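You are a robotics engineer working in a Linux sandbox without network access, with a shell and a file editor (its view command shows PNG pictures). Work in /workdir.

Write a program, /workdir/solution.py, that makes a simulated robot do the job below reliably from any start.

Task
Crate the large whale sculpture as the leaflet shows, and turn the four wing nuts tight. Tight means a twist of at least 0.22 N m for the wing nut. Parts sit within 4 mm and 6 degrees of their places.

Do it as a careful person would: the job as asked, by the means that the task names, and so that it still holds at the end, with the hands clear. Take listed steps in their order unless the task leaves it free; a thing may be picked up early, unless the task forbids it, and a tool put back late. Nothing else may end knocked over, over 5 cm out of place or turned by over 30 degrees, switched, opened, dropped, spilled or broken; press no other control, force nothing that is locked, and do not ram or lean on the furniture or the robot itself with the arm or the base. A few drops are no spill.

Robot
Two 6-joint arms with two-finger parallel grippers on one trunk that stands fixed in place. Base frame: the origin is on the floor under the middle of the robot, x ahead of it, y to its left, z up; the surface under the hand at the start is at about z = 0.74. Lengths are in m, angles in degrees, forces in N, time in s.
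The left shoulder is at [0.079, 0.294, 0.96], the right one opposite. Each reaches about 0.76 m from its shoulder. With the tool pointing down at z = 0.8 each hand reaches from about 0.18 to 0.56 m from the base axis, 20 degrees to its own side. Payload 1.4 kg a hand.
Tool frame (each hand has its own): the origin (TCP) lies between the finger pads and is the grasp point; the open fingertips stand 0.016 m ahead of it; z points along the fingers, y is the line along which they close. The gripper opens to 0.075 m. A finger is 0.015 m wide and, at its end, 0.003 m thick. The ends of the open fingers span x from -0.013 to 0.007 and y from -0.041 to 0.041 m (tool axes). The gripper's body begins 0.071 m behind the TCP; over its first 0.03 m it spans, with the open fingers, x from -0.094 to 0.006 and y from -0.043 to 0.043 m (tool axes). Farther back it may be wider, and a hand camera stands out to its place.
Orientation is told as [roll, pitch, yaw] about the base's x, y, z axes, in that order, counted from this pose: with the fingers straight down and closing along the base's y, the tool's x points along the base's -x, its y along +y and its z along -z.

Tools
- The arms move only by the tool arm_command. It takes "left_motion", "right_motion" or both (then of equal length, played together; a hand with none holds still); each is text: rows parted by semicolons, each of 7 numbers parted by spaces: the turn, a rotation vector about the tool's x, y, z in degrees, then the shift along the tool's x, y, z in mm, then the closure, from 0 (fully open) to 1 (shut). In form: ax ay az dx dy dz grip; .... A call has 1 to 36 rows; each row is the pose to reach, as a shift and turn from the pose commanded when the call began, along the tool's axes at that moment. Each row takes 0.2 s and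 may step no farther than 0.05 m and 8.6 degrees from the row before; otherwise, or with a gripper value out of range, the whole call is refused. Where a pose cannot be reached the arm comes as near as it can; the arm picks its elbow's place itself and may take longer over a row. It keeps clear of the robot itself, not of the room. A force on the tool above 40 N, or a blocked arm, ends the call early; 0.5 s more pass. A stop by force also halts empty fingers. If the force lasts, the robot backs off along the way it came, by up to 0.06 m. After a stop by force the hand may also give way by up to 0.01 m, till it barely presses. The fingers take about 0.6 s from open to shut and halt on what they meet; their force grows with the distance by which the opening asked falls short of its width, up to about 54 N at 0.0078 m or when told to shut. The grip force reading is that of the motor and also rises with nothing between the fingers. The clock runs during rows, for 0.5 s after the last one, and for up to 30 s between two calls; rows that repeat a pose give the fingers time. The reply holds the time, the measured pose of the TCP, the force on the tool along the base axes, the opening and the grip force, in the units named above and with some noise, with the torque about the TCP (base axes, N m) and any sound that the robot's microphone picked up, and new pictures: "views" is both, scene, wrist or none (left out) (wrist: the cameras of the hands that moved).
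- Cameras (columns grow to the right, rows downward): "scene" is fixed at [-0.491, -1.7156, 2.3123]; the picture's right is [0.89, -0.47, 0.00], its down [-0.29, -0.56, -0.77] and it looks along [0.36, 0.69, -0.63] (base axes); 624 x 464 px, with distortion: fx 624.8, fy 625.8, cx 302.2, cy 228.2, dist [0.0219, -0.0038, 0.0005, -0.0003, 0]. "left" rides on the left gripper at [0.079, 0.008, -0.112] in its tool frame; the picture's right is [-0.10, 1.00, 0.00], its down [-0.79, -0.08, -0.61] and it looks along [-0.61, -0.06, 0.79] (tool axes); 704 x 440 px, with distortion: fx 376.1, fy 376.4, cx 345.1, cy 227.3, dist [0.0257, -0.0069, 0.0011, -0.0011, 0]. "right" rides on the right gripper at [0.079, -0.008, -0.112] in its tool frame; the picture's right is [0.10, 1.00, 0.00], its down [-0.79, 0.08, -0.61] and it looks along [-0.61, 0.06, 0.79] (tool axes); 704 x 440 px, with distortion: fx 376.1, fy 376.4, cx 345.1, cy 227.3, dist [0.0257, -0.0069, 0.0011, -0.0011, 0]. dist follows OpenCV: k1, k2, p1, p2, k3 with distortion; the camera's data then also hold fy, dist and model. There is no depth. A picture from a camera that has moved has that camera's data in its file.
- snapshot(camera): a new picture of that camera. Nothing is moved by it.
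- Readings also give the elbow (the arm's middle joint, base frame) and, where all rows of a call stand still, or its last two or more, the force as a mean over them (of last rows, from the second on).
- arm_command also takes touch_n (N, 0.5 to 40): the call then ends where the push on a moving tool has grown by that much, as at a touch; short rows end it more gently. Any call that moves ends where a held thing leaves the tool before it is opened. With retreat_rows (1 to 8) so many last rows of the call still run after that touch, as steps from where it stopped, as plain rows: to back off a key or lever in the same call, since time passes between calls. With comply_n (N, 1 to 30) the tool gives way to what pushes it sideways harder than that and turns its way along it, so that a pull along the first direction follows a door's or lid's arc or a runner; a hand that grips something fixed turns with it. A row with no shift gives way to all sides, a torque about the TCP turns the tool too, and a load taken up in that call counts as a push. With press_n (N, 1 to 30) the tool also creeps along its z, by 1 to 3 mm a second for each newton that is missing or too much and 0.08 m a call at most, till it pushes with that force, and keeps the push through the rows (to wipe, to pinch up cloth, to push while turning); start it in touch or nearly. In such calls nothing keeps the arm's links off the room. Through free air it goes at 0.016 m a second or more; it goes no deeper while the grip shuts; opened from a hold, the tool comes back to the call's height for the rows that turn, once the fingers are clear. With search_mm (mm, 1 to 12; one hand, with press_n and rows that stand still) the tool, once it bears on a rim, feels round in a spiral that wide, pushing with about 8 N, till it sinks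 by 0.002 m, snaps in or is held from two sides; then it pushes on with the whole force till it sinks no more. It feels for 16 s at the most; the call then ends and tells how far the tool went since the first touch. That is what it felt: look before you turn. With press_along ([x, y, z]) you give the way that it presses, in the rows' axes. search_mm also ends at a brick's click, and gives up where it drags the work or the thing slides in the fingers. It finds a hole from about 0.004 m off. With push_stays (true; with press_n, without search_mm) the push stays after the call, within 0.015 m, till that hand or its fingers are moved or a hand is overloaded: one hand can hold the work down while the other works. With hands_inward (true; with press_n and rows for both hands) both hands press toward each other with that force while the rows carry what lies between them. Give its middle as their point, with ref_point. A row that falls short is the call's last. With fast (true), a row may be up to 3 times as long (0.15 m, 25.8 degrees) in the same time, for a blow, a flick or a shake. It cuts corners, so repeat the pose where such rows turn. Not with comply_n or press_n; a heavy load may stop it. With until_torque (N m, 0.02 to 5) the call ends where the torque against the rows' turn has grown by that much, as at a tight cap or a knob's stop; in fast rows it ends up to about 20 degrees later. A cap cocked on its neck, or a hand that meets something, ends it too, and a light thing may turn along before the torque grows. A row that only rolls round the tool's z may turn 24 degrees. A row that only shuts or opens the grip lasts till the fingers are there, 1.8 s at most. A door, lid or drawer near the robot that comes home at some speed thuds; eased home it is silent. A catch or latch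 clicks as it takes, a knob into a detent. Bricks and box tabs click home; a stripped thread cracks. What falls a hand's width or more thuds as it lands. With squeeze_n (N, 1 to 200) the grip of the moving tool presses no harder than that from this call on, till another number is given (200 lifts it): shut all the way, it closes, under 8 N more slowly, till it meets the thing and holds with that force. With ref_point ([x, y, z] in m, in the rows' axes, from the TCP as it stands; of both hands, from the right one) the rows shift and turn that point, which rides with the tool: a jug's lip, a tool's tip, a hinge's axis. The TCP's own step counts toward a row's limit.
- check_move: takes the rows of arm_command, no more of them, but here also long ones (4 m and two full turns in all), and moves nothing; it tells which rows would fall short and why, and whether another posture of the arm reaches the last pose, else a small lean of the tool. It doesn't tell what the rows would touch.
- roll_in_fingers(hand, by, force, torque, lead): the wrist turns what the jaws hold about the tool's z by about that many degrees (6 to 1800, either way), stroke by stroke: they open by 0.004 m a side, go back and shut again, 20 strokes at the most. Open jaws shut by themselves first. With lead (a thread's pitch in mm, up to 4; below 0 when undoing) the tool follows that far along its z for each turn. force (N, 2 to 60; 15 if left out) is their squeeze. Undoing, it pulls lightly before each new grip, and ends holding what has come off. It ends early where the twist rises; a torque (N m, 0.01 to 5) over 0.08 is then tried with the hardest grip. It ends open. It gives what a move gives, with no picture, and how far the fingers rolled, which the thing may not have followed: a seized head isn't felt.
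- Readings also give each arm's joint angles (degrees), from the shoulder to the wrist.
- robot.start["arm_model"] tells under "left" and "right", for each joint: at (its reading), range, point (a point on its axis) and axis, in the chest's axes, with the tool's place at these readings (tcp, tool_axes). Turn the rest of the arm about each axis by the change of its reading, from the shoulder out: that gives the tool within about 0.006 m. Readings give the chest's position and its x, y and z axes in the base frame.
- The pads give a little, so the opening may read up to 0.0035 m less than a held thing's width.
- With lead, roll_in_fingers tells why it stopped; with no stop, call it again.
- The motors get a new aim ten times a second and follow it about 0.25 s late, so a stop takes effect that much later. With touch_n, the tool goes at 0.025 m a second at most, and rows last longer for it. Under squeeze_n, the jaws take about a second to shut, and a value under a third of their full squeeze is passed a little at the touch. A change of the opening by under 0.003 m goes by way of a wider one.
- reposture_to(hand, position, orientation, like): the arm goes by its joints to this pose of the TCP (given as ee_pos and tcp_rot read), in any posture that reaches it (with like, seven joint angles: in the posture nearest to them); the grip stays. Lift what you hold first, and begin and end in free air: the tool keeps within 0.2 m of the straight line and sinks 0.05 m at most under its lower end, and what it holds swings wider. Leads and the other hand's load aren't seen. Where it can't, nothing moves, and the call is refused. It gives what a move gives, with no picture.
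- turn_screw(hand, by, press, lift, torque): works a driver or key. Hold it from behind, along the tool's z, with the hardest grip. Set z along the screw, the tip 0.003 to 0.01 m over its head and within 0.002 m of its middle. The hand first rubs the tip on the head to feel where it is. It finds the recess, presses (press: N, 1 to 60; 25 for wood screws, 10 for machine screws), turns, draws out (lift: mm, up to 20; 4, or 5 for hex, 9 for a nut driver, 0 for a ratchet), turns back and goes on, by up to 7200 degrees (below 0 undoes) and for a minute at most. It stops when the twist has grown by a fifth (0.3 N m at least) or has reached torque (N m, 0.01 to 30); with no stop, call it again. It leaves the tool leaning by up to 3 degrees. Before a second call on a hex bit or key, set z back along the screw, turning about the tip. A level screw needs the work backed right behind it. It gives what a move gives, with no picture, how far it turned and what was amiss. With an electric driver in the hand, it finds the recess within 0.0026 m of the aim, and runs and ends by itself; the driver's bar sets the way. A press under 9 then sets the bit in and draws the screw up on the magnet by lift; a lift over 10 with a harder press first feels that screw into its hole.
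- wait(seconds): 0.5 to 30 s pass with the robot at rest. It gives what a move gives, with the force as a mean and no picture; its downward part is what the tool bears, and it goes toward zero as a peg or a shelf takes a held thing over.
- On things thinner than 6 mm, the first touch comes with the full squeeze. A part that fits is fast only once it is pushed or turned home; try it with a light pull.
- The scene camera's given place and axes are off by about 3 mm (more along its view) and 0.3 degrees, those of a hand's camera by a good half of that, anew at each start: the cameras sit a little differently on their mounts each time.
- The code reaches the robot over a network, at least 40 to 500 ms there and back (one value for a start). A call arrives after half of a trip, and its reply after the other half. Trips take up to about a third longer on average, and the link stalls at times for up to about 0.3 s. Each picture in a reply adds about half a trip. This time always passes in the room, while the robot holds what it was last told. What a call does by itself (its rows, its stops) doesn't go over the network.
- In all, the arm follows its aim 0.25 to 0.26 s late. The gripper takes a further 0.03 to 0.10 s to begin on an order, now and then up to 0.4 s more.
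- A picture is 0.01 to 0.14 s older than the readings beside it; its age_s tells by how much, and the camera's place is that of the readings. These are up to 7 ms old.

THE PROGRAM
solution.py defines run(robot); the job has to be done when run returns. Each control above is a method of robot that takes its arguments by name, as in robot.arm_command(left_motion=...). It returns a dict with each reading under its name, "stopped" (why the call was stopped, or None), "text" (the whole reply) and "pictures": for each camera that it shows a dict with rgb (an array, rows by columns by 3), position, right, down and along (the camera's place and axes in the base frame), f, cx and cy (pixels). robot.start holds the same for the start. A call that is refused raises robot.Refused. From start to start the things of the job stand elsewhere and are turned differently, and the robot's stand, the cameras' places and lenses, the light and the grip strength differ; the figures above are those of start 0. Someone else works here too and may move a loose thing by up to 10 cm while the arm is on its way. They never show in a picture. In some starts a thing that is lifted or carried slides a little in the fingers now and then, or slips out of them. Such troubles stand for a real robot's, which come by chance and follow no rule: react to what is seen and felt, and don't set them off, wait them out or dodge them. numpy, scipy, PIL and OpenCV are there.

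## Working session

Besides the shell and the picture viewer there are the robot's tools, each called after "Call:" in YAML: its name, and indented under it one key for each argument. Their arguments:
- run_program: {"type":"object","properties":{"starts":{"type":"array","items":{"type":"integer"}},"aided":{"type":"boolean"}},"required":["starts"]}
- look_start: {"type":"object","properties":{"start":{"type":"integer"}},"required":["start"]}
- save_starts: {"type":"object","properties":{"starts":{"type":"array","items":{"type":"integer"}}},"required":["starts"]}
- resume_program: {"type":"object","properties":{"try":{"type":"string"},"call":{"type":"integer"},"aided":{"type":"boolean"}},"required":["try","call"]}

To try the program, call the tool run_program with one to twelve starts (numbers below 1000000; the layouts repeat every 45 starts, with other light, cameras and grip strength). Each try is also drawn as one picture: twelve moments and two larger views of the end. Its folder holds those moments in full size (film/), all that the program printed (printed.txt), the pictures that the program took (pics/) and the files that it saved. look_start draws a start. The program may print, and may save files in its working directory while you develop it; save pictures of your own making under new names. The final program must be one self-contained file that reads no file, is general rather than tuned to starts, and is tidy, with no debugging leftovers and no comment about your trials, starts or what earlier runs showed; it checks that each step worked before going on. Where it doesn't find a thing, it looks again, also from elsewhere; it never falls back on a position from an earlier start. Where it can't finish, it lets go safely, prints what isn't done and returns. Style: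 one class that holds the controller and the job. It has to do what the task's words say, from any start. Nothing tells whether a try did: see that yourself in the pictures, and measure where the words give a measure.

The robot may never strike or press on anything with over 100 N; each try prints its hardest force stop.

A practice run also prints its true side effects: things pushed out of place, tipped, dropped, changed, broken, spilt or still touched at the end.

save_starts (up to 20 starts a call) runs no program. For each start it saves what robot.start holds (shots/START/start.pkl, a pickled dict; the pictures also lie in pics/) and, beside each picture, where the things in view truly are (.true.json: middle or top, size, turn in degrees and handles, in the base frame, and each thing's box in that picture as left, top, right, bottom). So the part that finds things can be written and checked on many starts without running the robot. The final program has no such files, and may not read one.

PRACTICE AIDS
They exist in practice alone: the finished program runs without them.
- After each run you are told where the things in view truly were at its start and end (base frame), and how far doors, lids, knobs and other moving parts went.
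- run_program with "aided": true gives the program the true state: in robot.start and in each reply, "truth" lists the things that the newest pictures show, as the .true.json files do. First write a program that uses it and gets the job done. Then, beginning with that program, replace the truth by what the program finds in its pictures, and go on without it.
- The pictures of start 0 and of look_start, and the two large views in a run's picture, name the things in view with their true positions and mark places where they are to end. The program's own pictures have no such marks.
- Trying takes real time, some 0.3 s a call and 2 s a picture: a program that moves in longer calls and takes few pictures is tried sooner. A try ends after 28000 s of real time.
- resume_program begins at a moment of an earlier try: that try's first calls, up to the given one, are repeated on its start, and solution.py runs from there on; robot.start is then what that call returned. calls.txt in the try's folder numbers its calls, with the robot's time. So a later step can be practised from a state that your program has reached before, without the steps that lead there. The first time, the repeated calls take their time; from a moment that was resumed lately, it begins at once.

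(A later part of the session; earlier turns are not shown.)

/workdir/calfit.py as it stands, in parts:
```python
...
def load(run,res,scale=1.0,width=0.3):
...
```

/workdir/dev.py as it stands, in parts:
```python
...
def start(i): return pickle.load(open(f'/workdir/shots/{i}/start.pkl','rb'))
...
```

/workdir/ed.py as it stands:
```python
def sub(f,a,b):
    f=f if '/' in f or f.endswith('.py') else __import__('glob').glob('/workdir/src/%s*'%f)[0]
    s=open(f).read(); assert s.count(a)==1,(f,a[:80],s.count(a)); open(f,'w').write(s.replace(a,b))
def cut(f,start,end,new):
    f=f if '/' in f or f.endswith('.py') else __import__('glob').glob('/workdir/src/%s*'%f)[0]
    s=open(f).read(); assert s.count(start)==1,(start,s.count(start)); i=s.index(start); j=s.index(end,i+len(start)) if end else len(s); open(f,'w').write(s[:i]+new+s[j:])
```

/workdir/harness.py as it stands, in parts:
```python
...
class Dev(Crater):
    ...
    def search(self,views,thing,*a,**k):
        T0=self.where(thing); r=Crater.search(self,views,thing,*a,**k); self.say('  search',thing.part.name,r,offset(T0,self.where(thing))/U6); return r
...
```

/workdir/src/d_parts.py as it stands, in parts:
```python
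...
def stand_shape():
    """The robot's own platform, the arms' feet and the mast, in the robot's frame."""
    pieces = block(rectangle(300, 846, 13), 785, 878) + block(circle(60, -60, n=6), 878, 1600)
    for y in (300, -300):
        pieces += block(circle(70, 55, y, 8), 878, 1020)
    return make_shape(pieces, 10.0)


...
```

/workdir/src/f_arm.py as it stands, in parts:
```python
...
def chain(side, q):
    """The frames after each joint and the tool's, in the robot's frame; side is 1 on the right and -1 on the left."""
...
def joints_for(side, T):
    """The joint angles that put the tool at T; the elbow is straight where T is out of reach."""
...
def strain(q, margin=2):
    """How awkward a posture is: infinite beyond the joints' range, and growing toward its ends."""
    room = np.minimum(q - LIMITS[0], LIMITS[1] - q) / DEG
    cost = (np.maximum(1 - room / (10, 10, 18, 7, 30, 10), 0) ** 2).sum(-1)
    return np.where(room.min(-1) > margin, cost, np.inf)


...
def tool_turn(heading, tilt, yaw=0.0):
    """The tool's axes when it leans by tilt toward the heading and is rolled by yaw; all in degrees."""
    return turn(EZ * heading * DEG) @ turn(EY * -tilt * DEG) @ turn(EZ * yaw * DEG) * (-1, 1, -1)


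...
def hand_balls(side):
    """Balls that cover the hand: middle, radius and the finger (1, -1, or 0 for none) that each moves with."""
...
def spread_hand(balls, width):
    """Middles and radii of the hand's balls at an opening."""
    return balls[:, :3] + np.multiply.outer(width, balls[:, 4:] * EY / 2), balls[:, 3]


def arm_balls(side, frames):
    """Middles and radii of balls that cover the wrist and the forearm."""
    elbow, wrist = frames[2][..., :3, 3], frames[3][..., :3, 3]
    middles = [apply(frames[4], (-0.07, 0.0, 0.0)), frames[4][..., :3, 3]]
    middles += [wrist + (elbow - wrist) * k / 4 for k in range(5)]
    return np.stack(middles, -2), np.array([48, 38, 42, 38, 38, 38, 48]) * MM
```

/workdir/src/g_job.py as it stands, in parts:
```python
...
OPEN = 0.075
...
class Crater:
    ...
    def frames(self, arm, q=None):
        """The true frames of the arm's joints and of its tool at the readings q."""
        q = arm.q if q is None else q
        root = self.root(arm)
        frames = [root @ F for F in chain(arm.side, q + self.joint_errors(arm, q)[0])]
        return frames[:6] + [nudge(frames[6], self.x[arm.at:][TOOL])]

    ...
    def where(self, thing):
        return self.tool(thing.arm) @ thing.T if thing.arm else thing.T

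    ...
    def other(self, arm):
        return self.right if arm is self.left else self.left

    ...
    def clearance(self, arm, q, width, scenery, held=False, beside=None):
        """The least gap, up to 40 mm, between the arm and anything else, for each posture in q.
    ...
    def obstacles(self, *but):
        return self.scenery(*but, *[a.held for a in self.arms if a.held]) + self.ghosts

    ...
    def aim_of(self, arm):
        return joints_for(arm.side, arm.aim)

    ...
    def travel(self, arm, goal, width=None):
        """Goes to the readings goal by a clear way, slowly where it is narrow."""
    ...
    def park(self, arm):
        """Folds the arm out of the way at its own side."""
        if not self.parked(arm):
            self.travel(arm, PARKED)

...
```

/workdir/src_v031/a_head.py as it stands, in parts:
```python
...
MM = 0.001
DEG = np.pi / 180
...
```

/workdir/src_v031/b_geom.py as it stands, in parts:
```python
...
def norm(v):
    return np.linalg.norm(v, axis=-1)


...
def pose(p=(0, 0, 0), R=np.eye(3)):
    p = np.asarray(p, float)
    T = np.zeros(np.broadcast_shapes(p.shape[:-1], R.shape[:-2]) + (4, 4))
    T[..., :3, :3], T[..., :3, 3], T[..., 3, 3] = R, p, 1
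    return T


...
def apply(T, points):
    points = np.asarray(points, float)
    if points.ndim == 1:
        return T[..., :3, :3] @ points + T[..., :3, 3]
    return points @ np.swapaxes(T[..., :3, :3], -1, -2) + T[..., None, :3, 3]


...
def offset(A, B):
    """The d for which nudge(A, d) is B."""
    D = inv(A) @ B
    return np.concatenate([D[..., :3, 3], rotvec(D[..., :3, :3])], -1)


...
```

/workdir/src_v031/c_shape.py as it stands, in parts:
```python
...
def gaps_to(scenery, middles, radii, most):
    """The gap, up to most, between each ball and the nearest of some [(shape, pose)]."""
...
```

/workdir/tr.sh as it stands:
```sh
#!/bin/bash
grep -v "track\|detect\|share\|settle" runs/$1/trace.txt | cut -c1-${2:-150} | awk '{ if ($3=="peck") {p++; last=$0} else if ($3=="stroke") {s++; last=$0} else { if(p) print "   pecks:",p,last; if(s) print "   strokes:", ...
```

```bash
cd /workdir && grep -h "SHORT\|STOPPED" runs/034_start46/trace.txt | cut -c1-420 | head -5; grep -h "SHORT\|STOPPED" runs/034_start50/trace.txt | cut -c1-420 | head -8; grep -rl "check_move" runs/*/calls.txt | head; cat t_short.py; cat explib.py | head -50
```

```text
[231 467] SHORT ['left hand out of reach, approached as far as the arm can: row 32 (row 32: the arm would meet the other arm; short by 0.009 m and 0.0 degrees)']
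[240 488] SHORT ['right hand out of reach, approached as far as the arm can: row 22 (row 22: the arm would meet the other arm; short by 0.007 m and 0.0 degrees)']
[241 489] SHORT ['right hand out of reach, approached as far as the arm can: row 1 (row 1: the arm would meet the other arm; short by 0.016 m and 1.0 degrees)']
[242 490] SHORT ['right hand out of reach, approached as far as the arm can: row 1 (row 1: the arm would meet the other arm; short by 0.018 m and 1.0 degrees)']
[243 492] SHORT ['right hand out of reach, approached as far as the arm can: row 1 (row 1: the arm would meet the other arm; short by 0.017 m and 1.0 degrees)']
[494 1101] STOPPED arm_command stopped in row 6 (right hand): the torque grew by the amount asked; the commanded pose is now the measured one
[526 1145] STOPPED arm_command stopped in row 23 (right hand): the torque grew by the amount asked; the commanded pose is now the measured one
[536 1181] STOPPED arm_command stopped in row 20 (right hand): the torque grew by the amount asked; the commanded pose is now the measured one
[547 1205] STOPPED arm_command stopped in row 4 (right hand): the torque grew by the amount asked; the commanded pose is now the measured one
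[662 1416] STOPPED arm_command stopped in row 6 (right hand): the torque grew by the amount asked; the commanded pose is now the measured one
[695 1458] STOPPED arm_command stopped in row 5 (right hand): the torque grew by the amount asked; the commanded pose is now the measured one
[729 1502] STOPPED arm_command stopped in row 5 (right hand): the torque grew by the amount asked; the commanded pose is now the measured one
[765 1554] STOPPED arm_command stopped in row 5 (right hand): the torque grew by the amount asked; the commanded pose is now the measured one
runs/005_start7/calls.txt
runs/019_start8/calls.txt
from show import *
def Q(r,name): return np.radians(np.delete(r[name+'_joint angles'],2))
for name in ('034_start46','034_start50'):
    R=Run(name); J=R.state()
    for n,control,a,r,tools,aims in R.log:
        if 'out of reach' in r['text'] or 'blocked' in r['text']:
            arm=J.left if 'left_motion' in a else J.right; o=J.other(arm)
            for x in J.arms: x.q=Q(r,x.name); x.width=r[x.name+'_gripper_width']; x.held=None
            m,rad=J.balls(arm,arm.q,arm.width); m2,rad2=J.balls(o,o.q,o.width)
            D=cdist(m,m2)-rad[:,None]-rad2; i,j=np.unravel_index(D.argmin(),D.shape)
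            g=gaps_to([(J.stand,J.root(arm))],m,rad,0.1); k=g.argmin()
            print(name[-2:],n,arm.name,np.degrees(arm.q).round(0),'other',np.degrees(o.q).round(0),'apart %.0f'%(D.min()/MM),i-len(m),j-len(m2),'stand %.0f'%(g.min()/MM),k-len(m),apply(inv(J.root(arm)),m[k]).round(3),[l for l in r['text'].split('\n') if 'out of reach' in l or 'blocked' in l][0][60:120])
import numpy as np, pickle, time, os
from kin import *
np.set_printoptions(precision=4,suppress=True,linewidth=170)
CAMP={'left':np.array([0.0791,0.0077,-0.1134]),'right':np.array([0.0791,-0.0079,-0.1122])}
def camR(h):
    m=SIDE[h]; r=np.array([0.0975*m,0.9952,0]); a=np.array([-0.6092,0.0597*m,0.7908]); r/=np.linalg.norm(r); a-=r*(r@a); a/=np.linalg.norm(a)
    return np.c_[r,np.cross(a,r),a]
def viewpose(h,target,R,dist,px=(345,110)):
    d=np.array([(px[0]-345)/376,(px[1]-227)/376,1]); d/=np.linalg.norm(d)
    return np.array(target)-R@(CAMP[h]+dist*camR(h)@d)
def ok(h,p,R,m=2):
    q,s=ik(h,p,R); return s>0.004 and (q>LIM[:,0]+np.radians(m)).all() and (q<LIM[:,1]-np.radians(m)).all() and q[2]>np.radians(24)
class X:
    def __init__(s,robot):
        s.r=robot; s.last=robot.start; s.log=[('start',robot.start,None)]
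        s.cmd={h:(np.array(s.last[h+'_ee_pos']),rpy(*s.last[h+'_tcp_rot'])) for h in('left','right')}
        s.g={'left':0.,'right':0.}
    def keep(s,tag,o):
        s.last=o
        s.log.append((tag,{k:v for k,v in o.items()},dict(s.cmd)))
    def rows(s,h,poses,g=None,tag='',**kw):
        p0,Ra=s.cmd[h]
        if g is not None: s.g[h]=g
        rows=[np.r_[Rot.from_matrix(Ra.T@R).as_rotvec(degrees=True),Ra.T@(p-p0)*1000,s.g[h]] for p,R in poses]
        o=s.r.arm_command(**{h+'_motion':';'.join(' '.join('%.4f'%v for v in r) for r in rows)},**kw)
        s.cmd[h]=poses[-1]; s.keep(tag,o); p,R=poses[-1]
        print(tag,h,'cmd',p,'got',o[h+'_ee_pos'],o[h+'_tcp_rot'],'F',o[h+'_wrist_force'],'dq',np.degrees(ik(h,p,R)[0]-readq(o,h)).round(1),'w',o[h+'_gripper_width'],o['stopped'],o['clock'])
        return o
    def go(s,h,p,R=None,g=None,step=0.04,hold=0,**kw):
        p0,Ra=s.cmd[h]; p=np.array(p,float)
        if R is None: R=Ra
        w=Rot.from_matrix(Ra.T@R).as_rotvec()
        n=max(1,int(np.ceil(max(np.linalg.norm(p-p0)/step,np.degrees(np.linalg.norm(w))/8))))
        return s.rows(h,[(p0+(p-p0)*k/n,Ra@Rot.from_rotvec(w*k/n).as_matrix()) for k in list(range(1,n+1))+[n]*hold],g,**kw)
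    def goq(s,h,q,g=None,hold=0,**kw):
        q0=ik(h,*s.cmd[h])[0]
        for n in range(1,80):
            P=[fk(h,q0+(q-q0)*k/n) for k in range(n+1)]
            if all(np.linalg.norm(a[0]-b[0])<0.045 and Rot.from_matrix(a[1].T@b[1]).magnitude()<np.radians(8.3) for a,b in zip(P,P[1:])): break
        P=P[1:]+[P[-1]]*hold
        while len(P)>36: s.rows(h,P[:30],g); P=P[30:]
        return s.rows(h,P,g,**kw)
    def goj(s,h,p,R,**kw): return s.goq(h,ik(h,np.array(p,float),R)[0],**kw)
    def save(s): pickle.dump(s.log,open('log.pkl','wb'))
```

```bash
cd /workdir && ./tr.sh 034_start46 170 | sed -n '/long slat/,$p' | head -40; ./tr.sh 034_start54 170 | tail -22; ls runs/034_start54/ck*; cat show.py | head -60
```

```text
[189 375] MOVE long slat (-97.6 203.4 -21.3|0.7 0.0 -1.7) r6/6:0.8 pinch [-25.   0.  30.] to (63.0 0.0 0.0|0.0 0.0 90.0)
[198 393] grip w 7.1
[205 415] felt [-5.4  0.7 -6.2] [ -5.4  -0.8 -10.9] F [-2. -1.  1.] w 7.5
[207 417] dip (1, 1) [-4.7  1.3 -0.5] [ -5.2   0.2 -15.7] F [-3. -0.  2.] w 7.5
[213 431] felt [ -0.1   2.2 -15.3] [ -0.1   2.  -17.1] F [-2. -1. -1.] w 7.5
[215 433] dip (-1, 1) [ -1.5   1.7 -13.2] [ -1.5   0.9 -17.3] F [-2. -1. -1.] w 7.5
[216 437] bottom [ 0.3 -0.4 -0.4] [-0.1 -0.1 -0.1] F [-1. -1.  0.] w 7.5
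[220 442] search ['0.89/133', '0.89/133'] F [-1.  0. -0.] w 0.0
[220 442]   search long slat True [-0.11  0.21  0.39  0.47  0.02 -0.02]
[220 442] left [-0.  -0.2 -0.2] [ 0.4 -0.1  0.1] F [ 0.  0. -1.] w 16.2
[220 442] MOVE long slat (-96.6 236.4 -20.9|0.7 0.0 -1.7) r12/12:0.8 pinch [25.  0. 30.] to (-63.0 0.0 0.0|0.0 0.0 90.0)
[228 457] grip w 7.3
[231 467] SHORT ['left hand out of reach, approached as far as the arm can: row 32 (row 32: the arm would meet the other arm; short by 0.009 m and 0.0 degrees)']
[231 467] TROUBLE RuntimeError('the left arm was stopped on its way: it fell short') post_helper
[236 479] down [-0.1  0.3 -1.6] [ 0.3  0.1 -0.3] F [-1. -1.  1.] w 7.3
[239 482] MOVE long slat (-95.5 270.7 -20.6|0.6 -0.0 -1.8) r12/12:0.8 pinch [25.  0. 30.] to (-63.0 0.0 0.0|0.0 0.0 90.0)
[240 488] SHORT ['right hand out of reach, approached as far as the arm can: row 22 (row 22: the arm would meet the other arm; short by 0.007 m and 0.0 degrees)']
[240 488] TROUBLE RuntimeError('the right arm was stopped on its way: it fell short') pick
[240 488] MOVE long slat (-95.5 270.7 -20.6|0.6 -0.0 -1.8) r12/12:0.8 pinch [25.  0. 30.] to (-63.0 0.0 0.0|0.0 0.0 90.0)
[241 489] SHORT ['right hand out of reach, approached as far as the arm can: row 1 (row 1: the arm would meet the other arm; short by 0.016 m and 1.0 degrees)']
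[241 489] TROUBLE RuntimeError('the right arm was stopped on its way: it fell short') pick
[241 489] MOVE long slat (-95.5 270.7 -20.6|0.6 -0.0 -1.8) r12/12:0.8 pinch [25.  0. 30.] to (-63.0 0.0 0.0|0.0 0.0 90.0)
[242 490] SHORT ['right hand out of reach, approached as far as the arm can: row 1 (row 1: the arm would meet the other arm; short by 0.018 m and 1.0 degrees)']
[242 490] TROUBLE RuntimeError('the right arm was stopped on its way: it fell short') pick
[242 490] MOVE long slat (-95.5 270.7 -20.6|0.6 -0.0 -1.8) r12/12:0.8 pinch [25.  0. 30.] to (-63.0 0.0 0.0|0.0 0.0 90.0)
[243 492] SHORT ['right hand out of reach, approached as far as the arm can: row 1 (row 1: the arm would meet the other arm; short by 0.017 m and 1.0 degrees)']
[243 492] TROUBLE RuntimeError('the right arm was stopped on its way: it fell short') pick
[243 492] MOVE long slat (-95.5 270.7 -20.6|0.6 -0.0 -1.8) r12/12:0.8 pinch [25.  0. 30.] to (-63.0 0.0 0.0|0.0 0.0 90.0)
[244 493] SHORT ['right hand out of reach, approached as far as the arm can: row 1 (row 1: the arm would meet the other arm; short by 0.017 m and 1.0 degrees)']
[244 493] TROUBLE RuntimeError('the right arm was stopped on its way: it fell short') pick
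[244 493] MOVE long slat (-95.5 270.7 -20.6|0.6 -0.0 -1.8) r12/12:0.8 pinch [25.  0. 30.] to (-63.0 0.0 0.0|0.0 0.0 90.0)
[245 494] SHORT ['right hand out of reach, approached as far as the arm can: row 1 (row 1: the arm would meet the other arm; short by 0.017 m and 1.0 degrees)']
[245 494] TROUBLE RuntimeError('the right arm was stopped on its way: it fell short') pick
[245 494] MOVE long slat (-95.5 270.7 -20.6|0.6 -0.0 -1.8) r12/12:0.8 pinch [25.  0. 30.] to (-63.0 0.0 0.0|0.0 0.0 90.0)
[246 495] SHORT ['right hand out of reach, approached as far as the arm can: row 1 (row 1: the arm would meet the other arm; short by 0.016 m and 1.0 degrees)']
[246 495] TROUBLE RuntimeError('the right arm was stopped on its way: it fell short') pick
[247 499] end cpu 54 wall 605
   pecks: 2 [210 416] peck [-1.1 -0.7 -7.4] [-1.1 -0.6 -7.6] F [0. 0. 1.] w 27.4
[211 422] bottom [ 0.1 -0.6  0.4] [ 0.  -0.1 -0.5] F [-1. -0.  2.] w 27.4
[215 426] search ['0.89/205', '0.89/205'] F [-0.  1. -0.] w 0.0
[215 426]   search post True [-0.65  0.48 -0.6  -0.01  0.09  0.43]
[215 426] left [-0.6  0.  -0.2] [ 0.1 -0.1 -0.1] F [-0. -0. -1.] w 35.4
[215 426] MOVE long slat (-57.9 192.6 -21.5|-0.3 -0.2 8.9) r12/12:1.4 pinch [ 0.  0. 30.] to (63.0 0.0 0.0|0.0 0.0 90.0)
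[216 432] TROUBLE RuntimeError('there is no clear way for the right arm') travel
[216 432] MOVE long slat (-57.9 192.6 -21.5|-0.3 -0.2 8.9) r12/12:1.4 pinch [ 0.  0. 30.] to (63.0 0.0 0.0|0.0 0.0 90.0)
[216 432] TROUBLE RuntimeError('there is no clear way for the right arm') travel
[216 432] MOVE long slat (-57.9 192.6 -21.5|-0.3 -0.2 8.9) r12/12:1.4 pinch [ 0.  0. 30.] to (63.0 0.0 0.0|0.0 0.0 90.0)
[216 432] TROUBLE RuntimeError('there is no clear way for the right arm') travel
[216 432] MOVE long slat (-57.9 192.6 -21.5|-0.3 -0.2 8.9) r12/12:1.4 pinch [ 0.  0. 30.] to (63.0 0.0 0.0|0.0 0.0 90.0)
[216 432] TROUBLE RuntimeError('there is no clear way for the right arm') travel
[216 432] MOVE long slat (-57.9 192.6 -21.5|-0.3 -0.2 8.9) r12/12:1.4 pinch [ 0.  0. 30.] to (63.0 0.0 0.0|0.0 0.0 90.0)
[216 432] TROUBLE RuntimeError('there is no clear way for the right arm') travel
[216 432] MOVE long slat (-57.9 192.6 -21.5|-0.3 -0.2 8.9) r12/12:1.4 pinch [ 0.  0. 30.] to (63.0 0.0 0.0|0.0 0.0 90.0)
[216 432] TROUBLE RuntimeError('there is no clear way for the right arm') travel
[216 432] MOVE long slat (-57.9 192.6 -21.5|-0.3 -0.2 8.9) r12/12:1.4 pinch [ 0.  0. 30.] to (63.0 0.0 0.0|0.0 0.0 90.0)
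[216 432] TROUBLE RuntimeError('there is no clear way for the right arm') travel
[216 432] MOVE long slat (-57.9 192.6 -21.5|-0.3 -0.2 8.9) r12/12:1.4 pinch [ 0.  0. 30.] to (63.0 0.0 0.0|0.0 0.0 90.0)
[216 432] TROUBLE RuntimeError('there is no clear way for the right arm') travel
[217 442] end cpu 62 wall 566
runs/034_start54/ck_crad_59.pkl
runs/034_start54/ck_crad_89.pkl
runs/034_start54/ck_end_217.pkl
runs/034_start54/ck_long_216.pkl
runs/034_start54/ck_post_142.pkl
runs/034_start54/ck_post_167.pkl
runs/034_start54/ck_post_190.pkl
runs/034_start54/ck_post_215.pkl
runs/034_start54/ck_survey_37.pkl
runs/034_start54/ck_whal_118.pkl
from dev import *
import harness as H
class Run:
    def __init__(s,name,kit=None):
        s.dir='/workdir/runs/'+name; s.kit=kit or make_kit(); s.log,s.shots=H.loads(open(s.dir+'/log.pkl','rb').read(),s.kit)
    def view(s,sh):
        if isinstance(sh,int): sh=[x for x in s.shots if x['n']==sh][0]
        N=[e[0] for e in s.log if 'views' in e[2]]; F=sorted(glob.glob(s.dir+'/pics/*.png'),key=lambda f:int(f.split('/')[-1].split('_')[0]))[-len(N):]
        f=F[N.index(sh['n'])][:-4]; assert f.endswith(sh['arm'])
        p=json.load(open(f+'.json')); p=p.get('camera',p)
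        p['rgb']=cv2.imread(f+'.png')[...,::-1]; p.setdefault('f',p.get('fx'))
        v=make_view(p); v.T=sh['T']; v.free=cv2.imdecode(sh['free'],0); v.sh=sh; v.rgb=p['rgb']; v.items=[(pt.shape,T) for pt,T in sh['things']]; v.arm=Record(mat=None)
        return v
    def state(s,name='end'):
        f=sorted(glob.glob(s.dir+'/ck_%s_*.pkl'%name))[-1] if not name.endswith('.pkl') else s.dir+'/'+name
        J=Crater.__new__(Crater); vars(J).update(H.loads(open(f,'rb').read(),s.kit)); J.kit=s.kit; J.room=room_shape(); J.stand=stand_shape(); J.ghosts=[]
        for arm in J.arms: arm.balls=hand_balls(arm.side)
        return J
fmt=H.fmt
if __name__=='__main__':
    # show.py run n1,n2,.. [cols] [scale] [crop x0,y0,x1,y1] [raw]
    R=Run(sys.argv[1]); a=sys.argv[2]
    ns=[x['n'] for x in R.shots if int(a.split('-')[0])<=x['n']<=int(a.split('-')[1])] if '-' in a else [int(x) for x in a.split(',')]
    cols=int(sys.argv[3]) if len(sys.argv)>3 else 3; sc=float(sys.argv[4]) if len(sys.argv)>4 else 0.7
    crop=[int(x) for x in sys.argv[5].split(',')] if len(sys.argv)>5 and ',' in sys.argv[5] else None
    ims=[]
    for n in ns:
        v=R.view(n); ims.append(draw(v,[] if 'raw' in sys.argv else v.items,max(sc,1),crop,rgb=v.rgb,mask='mask' in sys.argv))
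    sheet(ims,'/workdir/tmp/a.png',cols,min(sc,1),ns)
```

```bash
cd /workdir && grep -h "check_move" runs/019_start8/calls.txt | head -3 | cut -c1-400; grep -i "would\|fall" runs/019_start8/printed.txt runs/005_start7/printed.txt | cut -c1-500 | head -12; python t_short.py | cut -c1-260 | awk 'NR<3 || NR>8'
```

```text
289 544.5 s check_move
290 544.8 s check_move
291 545.1 s check_move
runs/019_start8/printed.txt:[61.7, 72.6, 26.9, 70.6, 97.8, 66] right hand would fall short: row 1 (row 1: the arm would meet the other arm; short by 0.37 m and 50.0 degrees; no clear posture reaches the last pose from here)
runs/005_start7/printed.txt:{'stopped': None, 'text': 'right hand would fall short: row 1 (row 1: the arm is stretched; short by 0.363 m and 0.0 degrees; no clear posture reaches the last pose from here)', 'right hand would fall short': 'row 1 (row 1: the arm is stretched; short by 0.363 m and 0.0 degrees; no clear posture reaches the last pose from here)', 'pictures': {}}
46 231 left [ 77. -12.  95.  64. 111.  28.] other [ 54.  50.  74.  49. 101.  54.] apart 60 -52 -2 stand 61 -7 [0.13 0.01 1.28] w 32 (row 32: the arm would meet the other arm; short by 0.0
46 240 right [ 54.  54.  42.  76. 101.  55.] other [ 77. -13.  95.  64. 111.  28.] apart 51 -2 -32 stand 100 -107 [0.34 0.14 0.88] ow 22 (row 22: the arm would meet the other arm; short by 0.
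50 810 right [ 65.  36. 101.  42.  90. -15.] other [  5.  -1.  95.  67.  42. -68.] apart 106 -7 -106 stand 2 -41 [0.18 0.01 0.84] ow 1 (row 1: the arm would meet the robot's body; short by 0
50 819 right [ 65.  35. 101.  42.  90. -15.] other [ -8. -22. 106.  78.  90.   0.] apart 168 -7 -106 stand 5 -41 [0.18 0.01 0.85] ow 2 (row 2: the arm would meet the robot's body; short by 0
50 820 right [ 65.  35. 101.  42.  90. -15.] other [ -8. -22. 106.  78.  90.   0.] apart 168 -7 -106 stand 5 -41 [0.18 0.01 0.85] ow 1 (row 1: the arm would meet the robot's body; short by 0
50 821 right [ 65.  35. 101.  42.  90. -15.] other [ -8. -22. 106.  78.  90.   0.] apart 168 -7 -106 stand 5 -41 [0.18 0.01 0.85] ow 1 (row 1: the arm would meet the robot's body; short by 0
50 828 right [ 65.  37. 101.  40.  89. -15.] other [ -8. -22. 106.  78.  90.   0.] apart 170 -7 -106 stand 4 -41 [0.18 0.02 0.83] ow 2 (row 2: the arm would meet the robot's body; short by 0
50 835 right [ 65.  36. 100.  44.  89. -15.] other [ -8. -22. 106.  78.  90.   0.] apart 168 -7 -106 stand 5 -41 [0.18 0.01 0.85] r the robot's body); the commanded pose is now the measured 
50 839 right [ 65.  39. 102.  37.  90. -15.] other [ -8. -22. 106.  78.  90.   0.] apart 176 -7 -106 stand 5 -41 [0.18 0.02 0.82] ow 4 (row 4: the arm would meet the robot's body; short by 0
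50 840 right [ 65.  39. 102.  37.  90. -15.] other [ -8. -22. 106.  78.  90.   0.] apart 176 -7 -106 stand 5 -41 [0.18 0.02 0.82] ow 1 (row 1: the arm would meet the robot's body; short by 0
```

```bash
cd /workdir && cp -r src src_v034 && cat > solution.py <<'EOF'
import sys
sys.path.insert(0,'/workdir')
from harness import *
def run(robot):
    J=Dev(robot); rng=np.random.default_rng(int(robot.start['left_ee_pos'][0]*1e4)); out=[]
    def rand(arm,lo,hi,tilt=70):
        while True:
            p=rng.uniform(lo,hi); R=tool_turn(rng.uniform(-180,180),rng.uniform(0,tilt)*rng.uniform(.3,1),rng.uniform(-180,180))
            q=joints_for(arm.side,pose(p,R))
            if np.isfinite(strain(q,3)) and norm(chain(arm.side,q)[6][:3,3]-p)<1e-4: return q
    def balls(arm,q):
        F=chain(arm.side,q); l,r=spread_hand(arm.balls,0.075); m,r2=arm_balls(arm.side,F)
        return np.concatenate([apply(F[6],l),m],-2),np.r_[r,r2]
    def probe(arm,goal,kind):
        q0=J.aim_of(arm); path=q0+np.outer(np.arange(1,37)/36,goal-q0); P=chain(arm.side,path)[6]; st=offset(arm.aim,P)
        if norm(st[:,3:]).max()>170*DEG: return False
        rows=np.c_[st[:,3:]/DEG,st[:,:3]/MM,np.full(36,arm.grip)]
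        try: r=robot.check_move(**{arm.name+'_motion':';'.join(' '.join('%.3f'%v for v in row) for row in rows)})
        except robot.Refused as e: print(e); return False
        o=J.other(arm); out.append(dict(arm=arm.name,q0=q0,path=path,other=o.q.copy(),other_aim=J.aim_of(o),w=arm.width,ow=o.width,text=r['text'],kind=kind)); return True
    try:
        for k in range(10):
            arm=J.arms[k%2]; o=J.other(arm)
            J.park(o); 
            for _ in range(200):
                q=rand(arm,(0.22,-0.4,0.97),(0.5,0.4,1.15))
                if J.clearance(arm,q,0.075,J.obstacles())>0.04-1e-6-0.02 and J.clearance(arm,q,0.075,[])>0.019: break
            J.park(arm); 
            try:
                J.travel(arm,q,OPEN*(k%4<2))
            except RuntimeError as e: print(e); continue
            # the parked arm probes toward the posed one, the posed one toward the parked one and the body
            for mover,n in ((o,30),(arm,6)):
                m2,r2=balls(J.other(mover),J.other(mover).q); c=0
                for _ in range(3000):
                    g=rand(mover,(0.1,-0.45,0.77),(0.55,0.45,1.25)); m,r=balls(mover,g)
                    if (cdist(m,m2)-r[:,None]-r2).min()<0.0 and gaps_to([(J.stand,pose())],m,r,0.1).min()>0.0:
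                        c+=probe(mover,g,'arm')
                        if c>=n: break
            c=0
            for _ in range(3000):
                g=rand(arm,(0.1,-0.5,0.76),(0.35,0.5,0.9),60); m,r=balls(arm,g)
                if -0.04<gaps_to([(J.stand,pose())],m,r,0.1).min()<0.0:
                    c+=probe(arm,g,'body')
                    if c>=16: break
    finally:
        pickle.dump(out,open('probe.pkl','wb')); print(len(out)); print(out[0]['text'],out[-1]['text'])
EOF
```

```text
(no output)
```

Call:
run_program:
  starts: [0,46]

```text
start 0: the program ran to its end; ended at 191 s after 492 calls; force stops 0; side effects: none; picture: runs/035_start0/film.png
truly, at the start (base frame, m): foam cradle middle [0.523, 0.049, 0.758], turned -131.0 degrees; foam cradle middle [0.533, -0.057, 0.758], turned 141.0 degrees; large whale sculpture middle [0.522, 0.321, 0.761], turned 130.0 degrees; corner post middle [0.22, -0.189, 0.761], turned 0.0 degrees; corner post middle [0.259, -0.316, 0.787], turned -165.0 degrees; corner post middle [0.234, -0.094, 0.787], turned -15.0 degrees; corner post middle [0.497, -0.261, 0.787], turned 44.0 degrees; long slat middle [0.29, 0.24, 0.768], turned -3.0 degrees; long slat middle [0.288, 0.206, 0.768], turned -3.0 degrees; long slat middle [0.286, 0.173, 0.768], turned -3.0 degrees; long slat middle [0.285, 0.139, 0.768], turned -3.0 degrees; short slat middle [0.278, 0.417, 0.768], turned 22.0 degrees; short slat middle [0.291, 0.386, 0.768], turned 22.0 degrees; short slat middle [0.304, 0.354, 0.768], turned 22.0 degrees; short slat middle [0.316, 0.323, 0.768], turned 22.0 degrees; crate lid middle [0.367, -0.54, 0.756], turned 0.0 degrees
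truly, at the end (base frame, m): foam cradle middle [0.523, 0.049, 0.758], turned -131.0 degrees; foam cradle middle [0.533, -0.057, 0.758], turned 141.0 degrees; large whale sculpture middle [0.522, 0.321, 0.761], turned 130.0 degrees; corner post middle [0.22, -0.189, 0.761], turned 0.0 degrees; corner post middle [0.259, -0.316, 0.787], turned -165.0 degrees; corner post middle [0.234, -0.094, 0.787], turned -15.0 degrees; corner post middle [0.497, -0.261, 0.787], turned 44.0 degrees; long slat middle [0.29, 0.24, 0.768], turned -3.0 degrees; long slat middle [0.288, 0.206, 0.768], turned -3.0 degrees; long slat middle [0.286, 0.173, 0.768], turned -3.0 degrees; long slat middle [0.285, 0.139, 0.768], turned -3.0 degrees; short slat middle [0.278, 0.417, 0.768], turned 22.0 degrees; short slat middle [0.291, 0.386, 0.768], turned 22.0 degrees; short slat middle [0.304, 0.354, 0.768], turned 22.0 degrees; short slat middle [0.316, 0.323, 0.768], turned 22.0 degrees; crate lid middle [0.367, -0.54, 0.756], turned 0.0 degrees
471
right hand would fall short: row 30, 31, 32, 33, 34, 35, 36 (row 30: the arm would meet the other arm; short by 0.013 m and 1.0 degrees; no clear posture reaches the last pose from here; it does with the tool turned by [12.0, -4.0, 7.0] degrees about the base axes) right hand would fall short: row 32, 33, 34, 35, 36 (row 32: the arm would meet the robot's body; short by 0.006 m and 1.0 degrees; no clear posture reaches the last pose from here; it does with the tool turned by [-18.0, 15.0, -18.0] degrees about the base axes)

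start 46: the program ran to its end; ended at 166 s after 464 calls; force stops 0; side effects: none; picture: runs/035_start46/film.png
truly, at the start (base frame, m): foam cradle middle [0.517, -0.397, 0.758], turned -135.0 degrees; foam cradle middle [0.538, -0.072, 0.758], turned 78.0 degrees; large whale sculpture middle [0.541, 0.097, 0.761], turned -169.0 degrees; corner post middle [0.278, -0.2, 0.787], turned 169.0 degrees; corner post middle [0.343, -0.349, 0.787], turned 6.0 degrees; corner post middle [0.225, -0.24, 0.787], turned -3.0 degrees; corner post middle [0.283, -0.373, 0.787], turned 163.0 degrees; long slat middle [0.314, 0.141, 0.768], turned -2.0 degrees; long slat middle [0.312, 0.108, 0.768], turned -2.0 degrees; long slat middle [0.311, 0.074, 0.768], turned -2.0 degrees; long slat middle [0.31, 0.04, 0.768], turned -2.0 degrees; short slat middle [0.334, 0.315, 0.768], turned 19.0 degrees; short slat middle [0.345, 0.283, 0.768], turned 19.0 degrees; short slat middle [0.355, 0.251, 0.768], turned 19.0 degrees; short slat middle [0.366, 0.218, 0.768], turned 19.0 degrees; crate lid middle [0.461, -0.561, 0.756], turned -4.0 degrees
truly, at the end (base frame, m): foam cradle middle [0.517, -0.397, 0.758], turned -135.0 degrees; foam cradle middle [0.538, -0.072, 0.758], turned 78.0 degrees; large whale sculpture middle [0.541, 0.097, 0.761], turned -169.0 degrees; corner post middle [0.278, -0.2, 0.787], turned 169.0 degrees; corner post middle [0.343, -0.349, 0.787], turned 6.0 degrees; corner post middle [0.225, -0.24, 0.787], turned -3.0 degrees; corner post middle [0.283, -0.373, 0.787], turned 163.0 degrees; long slat middle [0.314, 0.141, 0.768], turned -2.0 degrees; long slat middle [0.312, 0.108, 0.768], turned -2.0 degrees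; long slat middle [0.311, 0.074, 0.768], turned -2.0 degrees; long slat middle [0.31, 0.04, 0.768], turned -2.0 degrees; short slat middle [0.334, 0.315, 0.768], turned 19.0 degrees; short slat middle [0.345, 0.283, 0.768], turned 19.0 degrees; short slat middle [0.355, 0.251, 0.768], turned 19.0 degrees; short slat middle [0.366, 0.218, 0.768], turned 19.0 degrees; crate lid middle [0.461, -0.561, 0.756], turned -4.0 degrees
443
right hand would fall short: row 33, 34, 35, 36 (row 33: the arm would meet the other arm; short by 0.015 m and 1.0 degrees; no clear posture reaches the last pose from here; it does with the tool turned by [12.0, -8.0, 3.0] degrees about the base axes) every row is in reach
```

```bash
cd /workdir && cat > t_probe.py <<'EOF'
from harness import *
import re,collections
D=[p for f in glob.glob('runs/035_*/probe.pkl') for p in pickle.load(open(f,'rb'))]
print(collections.Counter((p['kind'],(re.findall(r'\(row \d+: ([^;]*)',p['text']) or ['free'])[0]) for p in D))
B=[];FREE=[]
for p in D:
    side=1 if p['arm']=='right' else -1
    m=re.search(r'\(row (\d+): ([^;]*); short by ([\d.]+) m and ([\d.]+) deg',p['text'])
    path=np.vstack([p['q0'],p['path']])
    if not m: FREE+=[(side,q,p['w'],p['other'],p['ow']) for q in path[::2]]; continue
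    k=int(m[1]); FREE+=[(side,q,p['w'],p['other'],p['ow']) for q in path[:k][::-1][::2]]
    if 'meet' not in m[2]: continue
    P=chain(side,path[k-1:k+1])[6]; L=norm(P[1,:3,3]-P[0,:3,3]); f=np.clip(1-float(m[3])/L,0,1)
    B.append((side,path[k-1]+(path[k]-path[k-1])*f,p['w'],p['other'],p['ow'],'arm' if 'other' in m[2] else 'body',path[k],L,float(m[3])))
def balls(side,q,w):
    F=chain(side,q); l,r=spread_hand(hand_balls(side),w); m,r2=arm_balls(side,F)
    return np.concatenate([apply(F[6],l),m],-2),np.r_[r,r2]
if __name__=='__main__':
  st=stand_shape()
  for kind in ('arm','body'):
    res=[]
    for side,q,w,o,ow,k,qk,L,sh in B:
        if k!=kind: continue
        m,r=balls(side,q,w)
        if k=='arm':
            m2,r2=balls(-side,o,ow); G=cdist(m,m2)-r[:,None]-r2; i,j=np.unravel_index(G.argmin(),G.shape); res.append((G.min()/MM,i-len(m),j-len(m),L/MM,sh/MM))
        else:
            g=gaps_to([(st,pose())],m,r,0.2); i=g.argmin(); res.append((g.min()/MM,i-len(m),*(m[i]/MM),L/MM,sh/MM))
    res=np.array(res); print(kind,len(res),np.percentile(res[:,0],[0,5,25,50,75,95,100]))
    print(res[np.argsort(-res[:,0])][::max(1,len(res)//25)].round(0))
  print(np.c_[np.arange(len(hand_balls(1)))-len(hand_balls(1))-7,hand_balls(1)/(MM,MM,MM,MM,1)][-28:].round(0))
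EOF
python t_probe.py
```

```text
Counter({('arm', 'the arm would meet the other arm'): 416, ('body', "the arm would meet the robot's body"): 224, ('arm', 'free'): 178, ('body', 'free'): 92, ('body', 'the arm would meet the other arm'): 4})
arm 420 [-46.16 -27.61 -16.38 -10.73  -2.73  11.33  38.96]
[[  39.   -7.   -2.   21.   19.]
 [  13.   -5. -101.   23.   12.]
 [   9.   -5.  -37.   19.   11.]
 [   4.  -15.  -91.   17.   19.]
 [   2.   -4.  -48.   19.   19.]
 [  -1.   -7.   -5.   17.   16.]
 [  -2.   -5.   -7.   18.    7.]
 [  -4.   -6. -100.   15.   17.]
 [  -5.   -7.  -16.   19.    7.]
 [  -6.   -7.  -33.   13.   10.]
 [  -8.   -7.  -17.    8.    7.]
 [  -9.   -7.  -55.    5.    5.]
 [ -10.   -6.  -16.    8.    6.]
 [ -11.   -7.  -43.   15.    5.]
 [ -11.   -7.  -19.   15.   13.]
 [ -12.   -7.  -39.   11.    9.]
 [ -13.   -7.  -41.   12.   12.]
 [ -14.   -7.   -7.   15.    8.]
 [ -15.   -7.  -16.   20.    9.]
 [ -16.  -32.  -15.    8.    3.]
 [ -17.   -7.   -7.   20.   14.]
 [ -19.   -7.  -16.   22.    7.]
 [ -21.   -7.   -7.   20.   12.]
 [ -23.  -15.  -19.    6.    9.]
 [ -25.   -7.   -7.   21.   17.]
 [ -28.   -7.   -7.   18.   21.]
 [ -37.   -7.   -7.    8.   11.]]
body 224 [-23.64 -18.39 -10.23  -3.6    0.78   6.23  17.19]
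[[  17.  -40.  145. -452.  840.   15.    5.]
 [   7.  -41.  182. -369.  820.   11.   12.]
 [   5.  -40.  180. -314.  855.   10.    7.]
 [   3.  -40.  178.  126.  846.   13.    5.]
 [   2.  -16.  180.   16.  882.    9.    7.]
 [   2.  -28.  180.   16.  881.   10.    8.]
 [   1. -106.  166. -144.  816.    7.    3.]
 [   1. -106.  165. -234.  857.    4.    5.]
 [   0.  -51.  172.  172.  884.   12.   12.]
 [  -0.  -50.  171.  -78.  879.   17.   17.]
 [  -1.   -8.  139.  282. 1003.    8.   10.]
 [  -1.   -8.  139. -283.  991.   11.    7.]
 [  -2.   -8.  123. -247.  969.    2.    2.]
 [  -3.   -8.  142. -295.  983.    9.    6.]
 [  -4.   -8.   95. -184.  891.   14.   12.]
 [  -4. -106.  126.  301.  886.    7.    6.]
 [  -5.  -62.  164.  -59.  871.   12.    6.]
 [  -6.  -89.  159.  186.  873.   10.   12.]
 [  -7.  -32.  168.  161.  865.   11.    6.]
 [  -8.  -16.  170.  342.  865.   11.    5.]
 [  -9.  -14.  188.  -82.  896.   10.    6.]
 [ -10.  -42.  161. -115.  870.   18.   10.]
 [ -13.   -8.  148.  -80.  882.   24.    4.]
 [ -14. -107.  151.  -10.  866.   16.    7.]
 [ -16.  -33.  153. -181.  874.    9.    7.]
 [ -18.  -20.  159. -179.  875.   12.    6.]
 [ -18. -106.  129.  -53.  862.   11.   11.]
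 [ -19. -106.  141.    5.  861.    3.    5.]]
[[ -35.  -52.   12.  -48.   12.    1.]
 [ -34.  -52.  -12.  -48.   12.   -1.]
 [ -33.  -68.   12.  -48.   12.    1.]
 [ -32.  -68.  -12.  -48.   12.   -1.]
 [ -31.   -4.  -32.  -73.   15.    0.]
 [ -30.   -4.  -11.  -73.   15.    0.]
 [ -29.   -4.   11.  -73.   15.    0.]
 [ -28.   -4.   32.  -73.   15.    0.]
 [ -27.  -30.  -32.  -73.   15.    0.]
 [ -26.  -30.  -11.  -73.   15.    0.]
 [ -25.  -30.   11.  -73.   15.    0.]
 [ -24.  -30.   32.  -73.   15.    0.]
 [ -23.  -57.  -32.  -73.   15.    0.]
 [ -22.  -57.  -11.  -73.   15.    0.]
 [ -21.  -57.   11.  -73.   15.    0.]
 [ -20.  -57.   32.  -73.   15.    0.]
 [ -19.  -84.  -32.  -73.   15.    0.]
 [ -18.  -84.  -11.  -73.   15.    0.]
 [ -17.  -84.   11.  -73.   15.    0.]
 [ -16.  -84.   32.  -73.   15.    0.]
 [ -15.  -46.    0. -110.   34.    0.]
 [ -14.  -46.    0. -145.   34.    0.]
 [ -13.  -46.    0. -180.   34.    0.]
 [ -12.    0.   -4. -119.    8.    0.]
 [ -11.   20.   -4. -119.    8.    0.]
 [ -10.   40.   -4. -119.    8.    0.]
 [  -9.   58.   -4. -119.    8.    0.]
 [  -8.   83.   -8. -118.   17.    0.]]
```

```bash
cd /workdir && python - <<'EOF'
from ed import *
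cut('f_','def arm_balls(side, frames):',None,'''def arm_balls(side, frames):
    """Middles and radii of balls that cover the upper arm, the forearm and the wrist."""
    links = ((1, [(0, 0, z, 40) for z in (110, 160, 210)]),
             (2, [(0, 0, 0, 48), *[(-60, 0, z, 42) for z in (30, 85, 140, 195, 245)]]),
             (4, [(0, 0, 0, 38), (-35, 0, 0, 36)]))
    middles = [apply(frames[k], np.array(balls)[:, :3] * MM) for k, balls in links]
    return np.concatenate(middles, -2), np.array([ball[3] for _, balls in links for ball in balls]) * MM
''')
EOF
python t_probe.py | head -29; python t_short.py | cut -c1-160 | head -2; python - <<'EOF'
import sys; sys.path.insert(0,'/workdir')
from harness import *
q=np.radians([30,20,90,50,90,10]); F=chain(1,q)
print(apply(F[4],(-0.07,0,0)),F[3][:3,3],F[4][:3,3],F[5][:3,3],F[6][:3,3],apply(F[6],(-.046,0,-.18)))
EOF
```

```text
Counter({('arm', 'the arm would meet the other arm'): 416, ('body', "the arm would meet the robot's body"): 224, ('arm', 'free'): 178, ('body', 'free'): 92, ('body', 'the arm would meet the other arm'): 4})
arm 420 [-46.16 -22.57  -5.43  10.45  24.53  35.3   75.53]
[[  76.   -1.   -7.   21.   19.]
 [  37.   -1.  -20.   20.   13.]
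 [  33.   -1.  -22.   16.    8.]
 [  31.   -1.  -45.    2.    2.]
 [  29.   -1.  -12.   17.   16.]
 [  28.   -1.  -21.   19.   12.]
 [  26.   -1.  -20.   17.    8.]
 [  24.   -3.  -36.   10.    6.]
 [  22.  -12.  -20.   14.   15.]
 [  20.   -3.  -92.   13.   10.]
 [  16.  -37.   -2.   15.   12.]
 [  15.  -28.  -20.   15.    6.]
 [  13.   -4.  -43.   19.   17.]
 [  11.   -2.  -36.   15.   11.]
 [   9.   -3.  -41.   19.   11.]
 [   7.   -1.  -23.   15.   16.]
 [   4.   -1.  -81.   11.   12.]
 [   1.   -1.  -37.   21.    4.]
 [  -1.  -66.  -23.   16.   13.]
 [  -3.  -32.  -21.    9.    5.]
 [  -7.   -1.  -20.   20.    9.]
 [ -10.  -19.  -95.    6.    8.]
 [ -13.  -23.  -27.    4.    5.]
 [ -17.  -19. -110.   14.    9.]
 [ -20.  -23.  -32.   13.    5.]
 [ -23.  -19.  -23.    6.    9.]
 [ -30.  -12.  -19.   19.   12.]]
46 231 left [ 77. -12.  95.  64. 111.  28.] other [ 54.  50.  74.  49. 101.  54.] apart 38 -36 -7 stand 7 -11 [0.06 0.3  1.07] w 32 (row 32: the arm would meet 
46 240 right [ 54.  54.  42.  76. 101.  55.] other [ 77. -13.  95.  64. 111.  28.] apart 31 -6 -37 stand -0 -11 [ 0.12 -0.21  1.02] ow 22 (row 22: the arm would
[ 0.45 -0.07  1.14] [ 0.37 -0.12  1.18] [ 0.39 -0.11  1.11] [ 0.39 -0.11  1.11] [ 0.4  -0.09  0.94] [ 0.39 -0.11  1.12]
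```

```bash
cd /workdir && cat > t_probe2.py <<'EOF'
from t_probe import *
from scipy.optimize import least_squares
A=[b for b in B if b[5]=='arm']
A+=[(-1,np.radians([77,-12,95,64,111,28]),0.0,np.radians([54,50,74,49,101,54]),0.007),(1,np.radians([54,54,42,76,101,55]),0.075,np.radians([77,-13,95,64,111,28]),0.0)]*4
init=[(1,0,0,160,40),(1,0,0,210,40),(2,0,0,0,48),(2,-60,0,30,45),(2,-60,0,85,42),(2,-60,0,140,42),(2,-60,0,195,42),(2,-60,0,245,42),(3,0,0,40,38),(4,0,0,0,38),(4,-70,0,0,48)]
ks=[b[0] for b in init]; x0=np.array([b[1:] for b in init],float)
def pre(side,q,w):
    F=chain(side,q); l,r=spread_hand(hand_balls(side),w); return side,np.array([F[k] for k in ks]),apply(F[6],l),r
PA=[(pre(b[0],b[1],b[2]),pre(-b[0],b[3],b[4])) for b in A]
HH=np.array([(cdist(a[2],b[2])-a[3][:,None]-b[3]).min() for a,b in PA])
def bl(p,x): return np.einsum('kij,kj->ki',p[1][:,:3,:3],x[:,:3]*(1,p[0],1)*MM)+p[1][:,:3,3],x[:,3]*MM
def gaps(x,full=False):
    out=[]
    for (a,b),hh in zip(PA,HH):
        m,r=bl(a,x); m2,r2=bl(b,x)
        G=np.array([(cdist(m,m2)-r[:,None]-r2).min(),(cdist(m,b[2])-r[:,None]-b[3]).min(),(cdist(m2,a[2])-r2[:,None]-a[3]).min(),hh])
        out.append(G if full else G.min())
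    return np.array(out)/MM
def res(v):
    x=v.reshape(-1,4); g=gaps(x)
    return np.r_[np.where(g>0,g*2.5,g*0.5),((x-x0)*0.35).ravel()]
print(np.percentile(gaps(x0),[0,5,25,50,75,95,99,100]))
s=least_squares(res,x0.ravel(),diff_step=None,x_scale=5,max_nfev=25,loss='soft_l1',f_scale=15); x=s.x.reshape(-1,4)
print(np.c_[ks,x].round(0)); g=gaps(x); print(np.percentile(g,[0,5,25,50,75,95,99,100]),g[-2:]); G=gaps(x,True)
for k in range(4): print(k,(G.argmin(1)==k).sum(),np.percentile(g[G.argmin(1)==k],[0,5,25,50,75,95,100]))
EOF
time python t_probe2.py
```

```text
Counter({('arm', 'the arm would meet the other arm'): 416, ('body', "the arm would meet the robot's body"): 224, ('arm', 'free'): 178, ('body', 'free'): 92, ('body', 'the arm would meet the other arm'): 4})
[-46.16 -26.99 -16.19 -10.54  -2.14  12.89  26.98  29.79]
[[  1.   0.   0. 160.  40.]
 [  1.   0.   0. 210.  40.]
 [  2.  -0.   2.   1.  50.]
 [  2. -53.  37.  34.  46.]
 [  2. -62.  -1.  80.  39.]
 [  2. -54.  -2. 148.  39.]
 [  2. -66.   1. 195.  43.]
 [  2. -58.   2. 253.  56.]
 [  3.   3.  13.  37.  36.]
 [  4.  -1.  -0.   2.  35.]
 [  4. -70.   1.   1.  45.]]
[-46.16 -23.73 -14.68  -7.86  -2.54   3.65   8.62  11.15] [-6.62 -0.01]
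0 89 [-32.83 -24.61 -19.36 -15.5  -11.27  -3.47   4.56]
1 235 [-18.66 -13.49  -8.22  -4.7   -0.53   5.75  11.15]
2 23 [-16.15 -13.47  -9.67  -7.17  -6.62   2.3    3.67]
3 81 [-46.16 -29.88 -21.75 -17.22  -9.5   -0.87   4.45]
real	0m16.734s
user	0m16.661s
sys	0m0.052s
```

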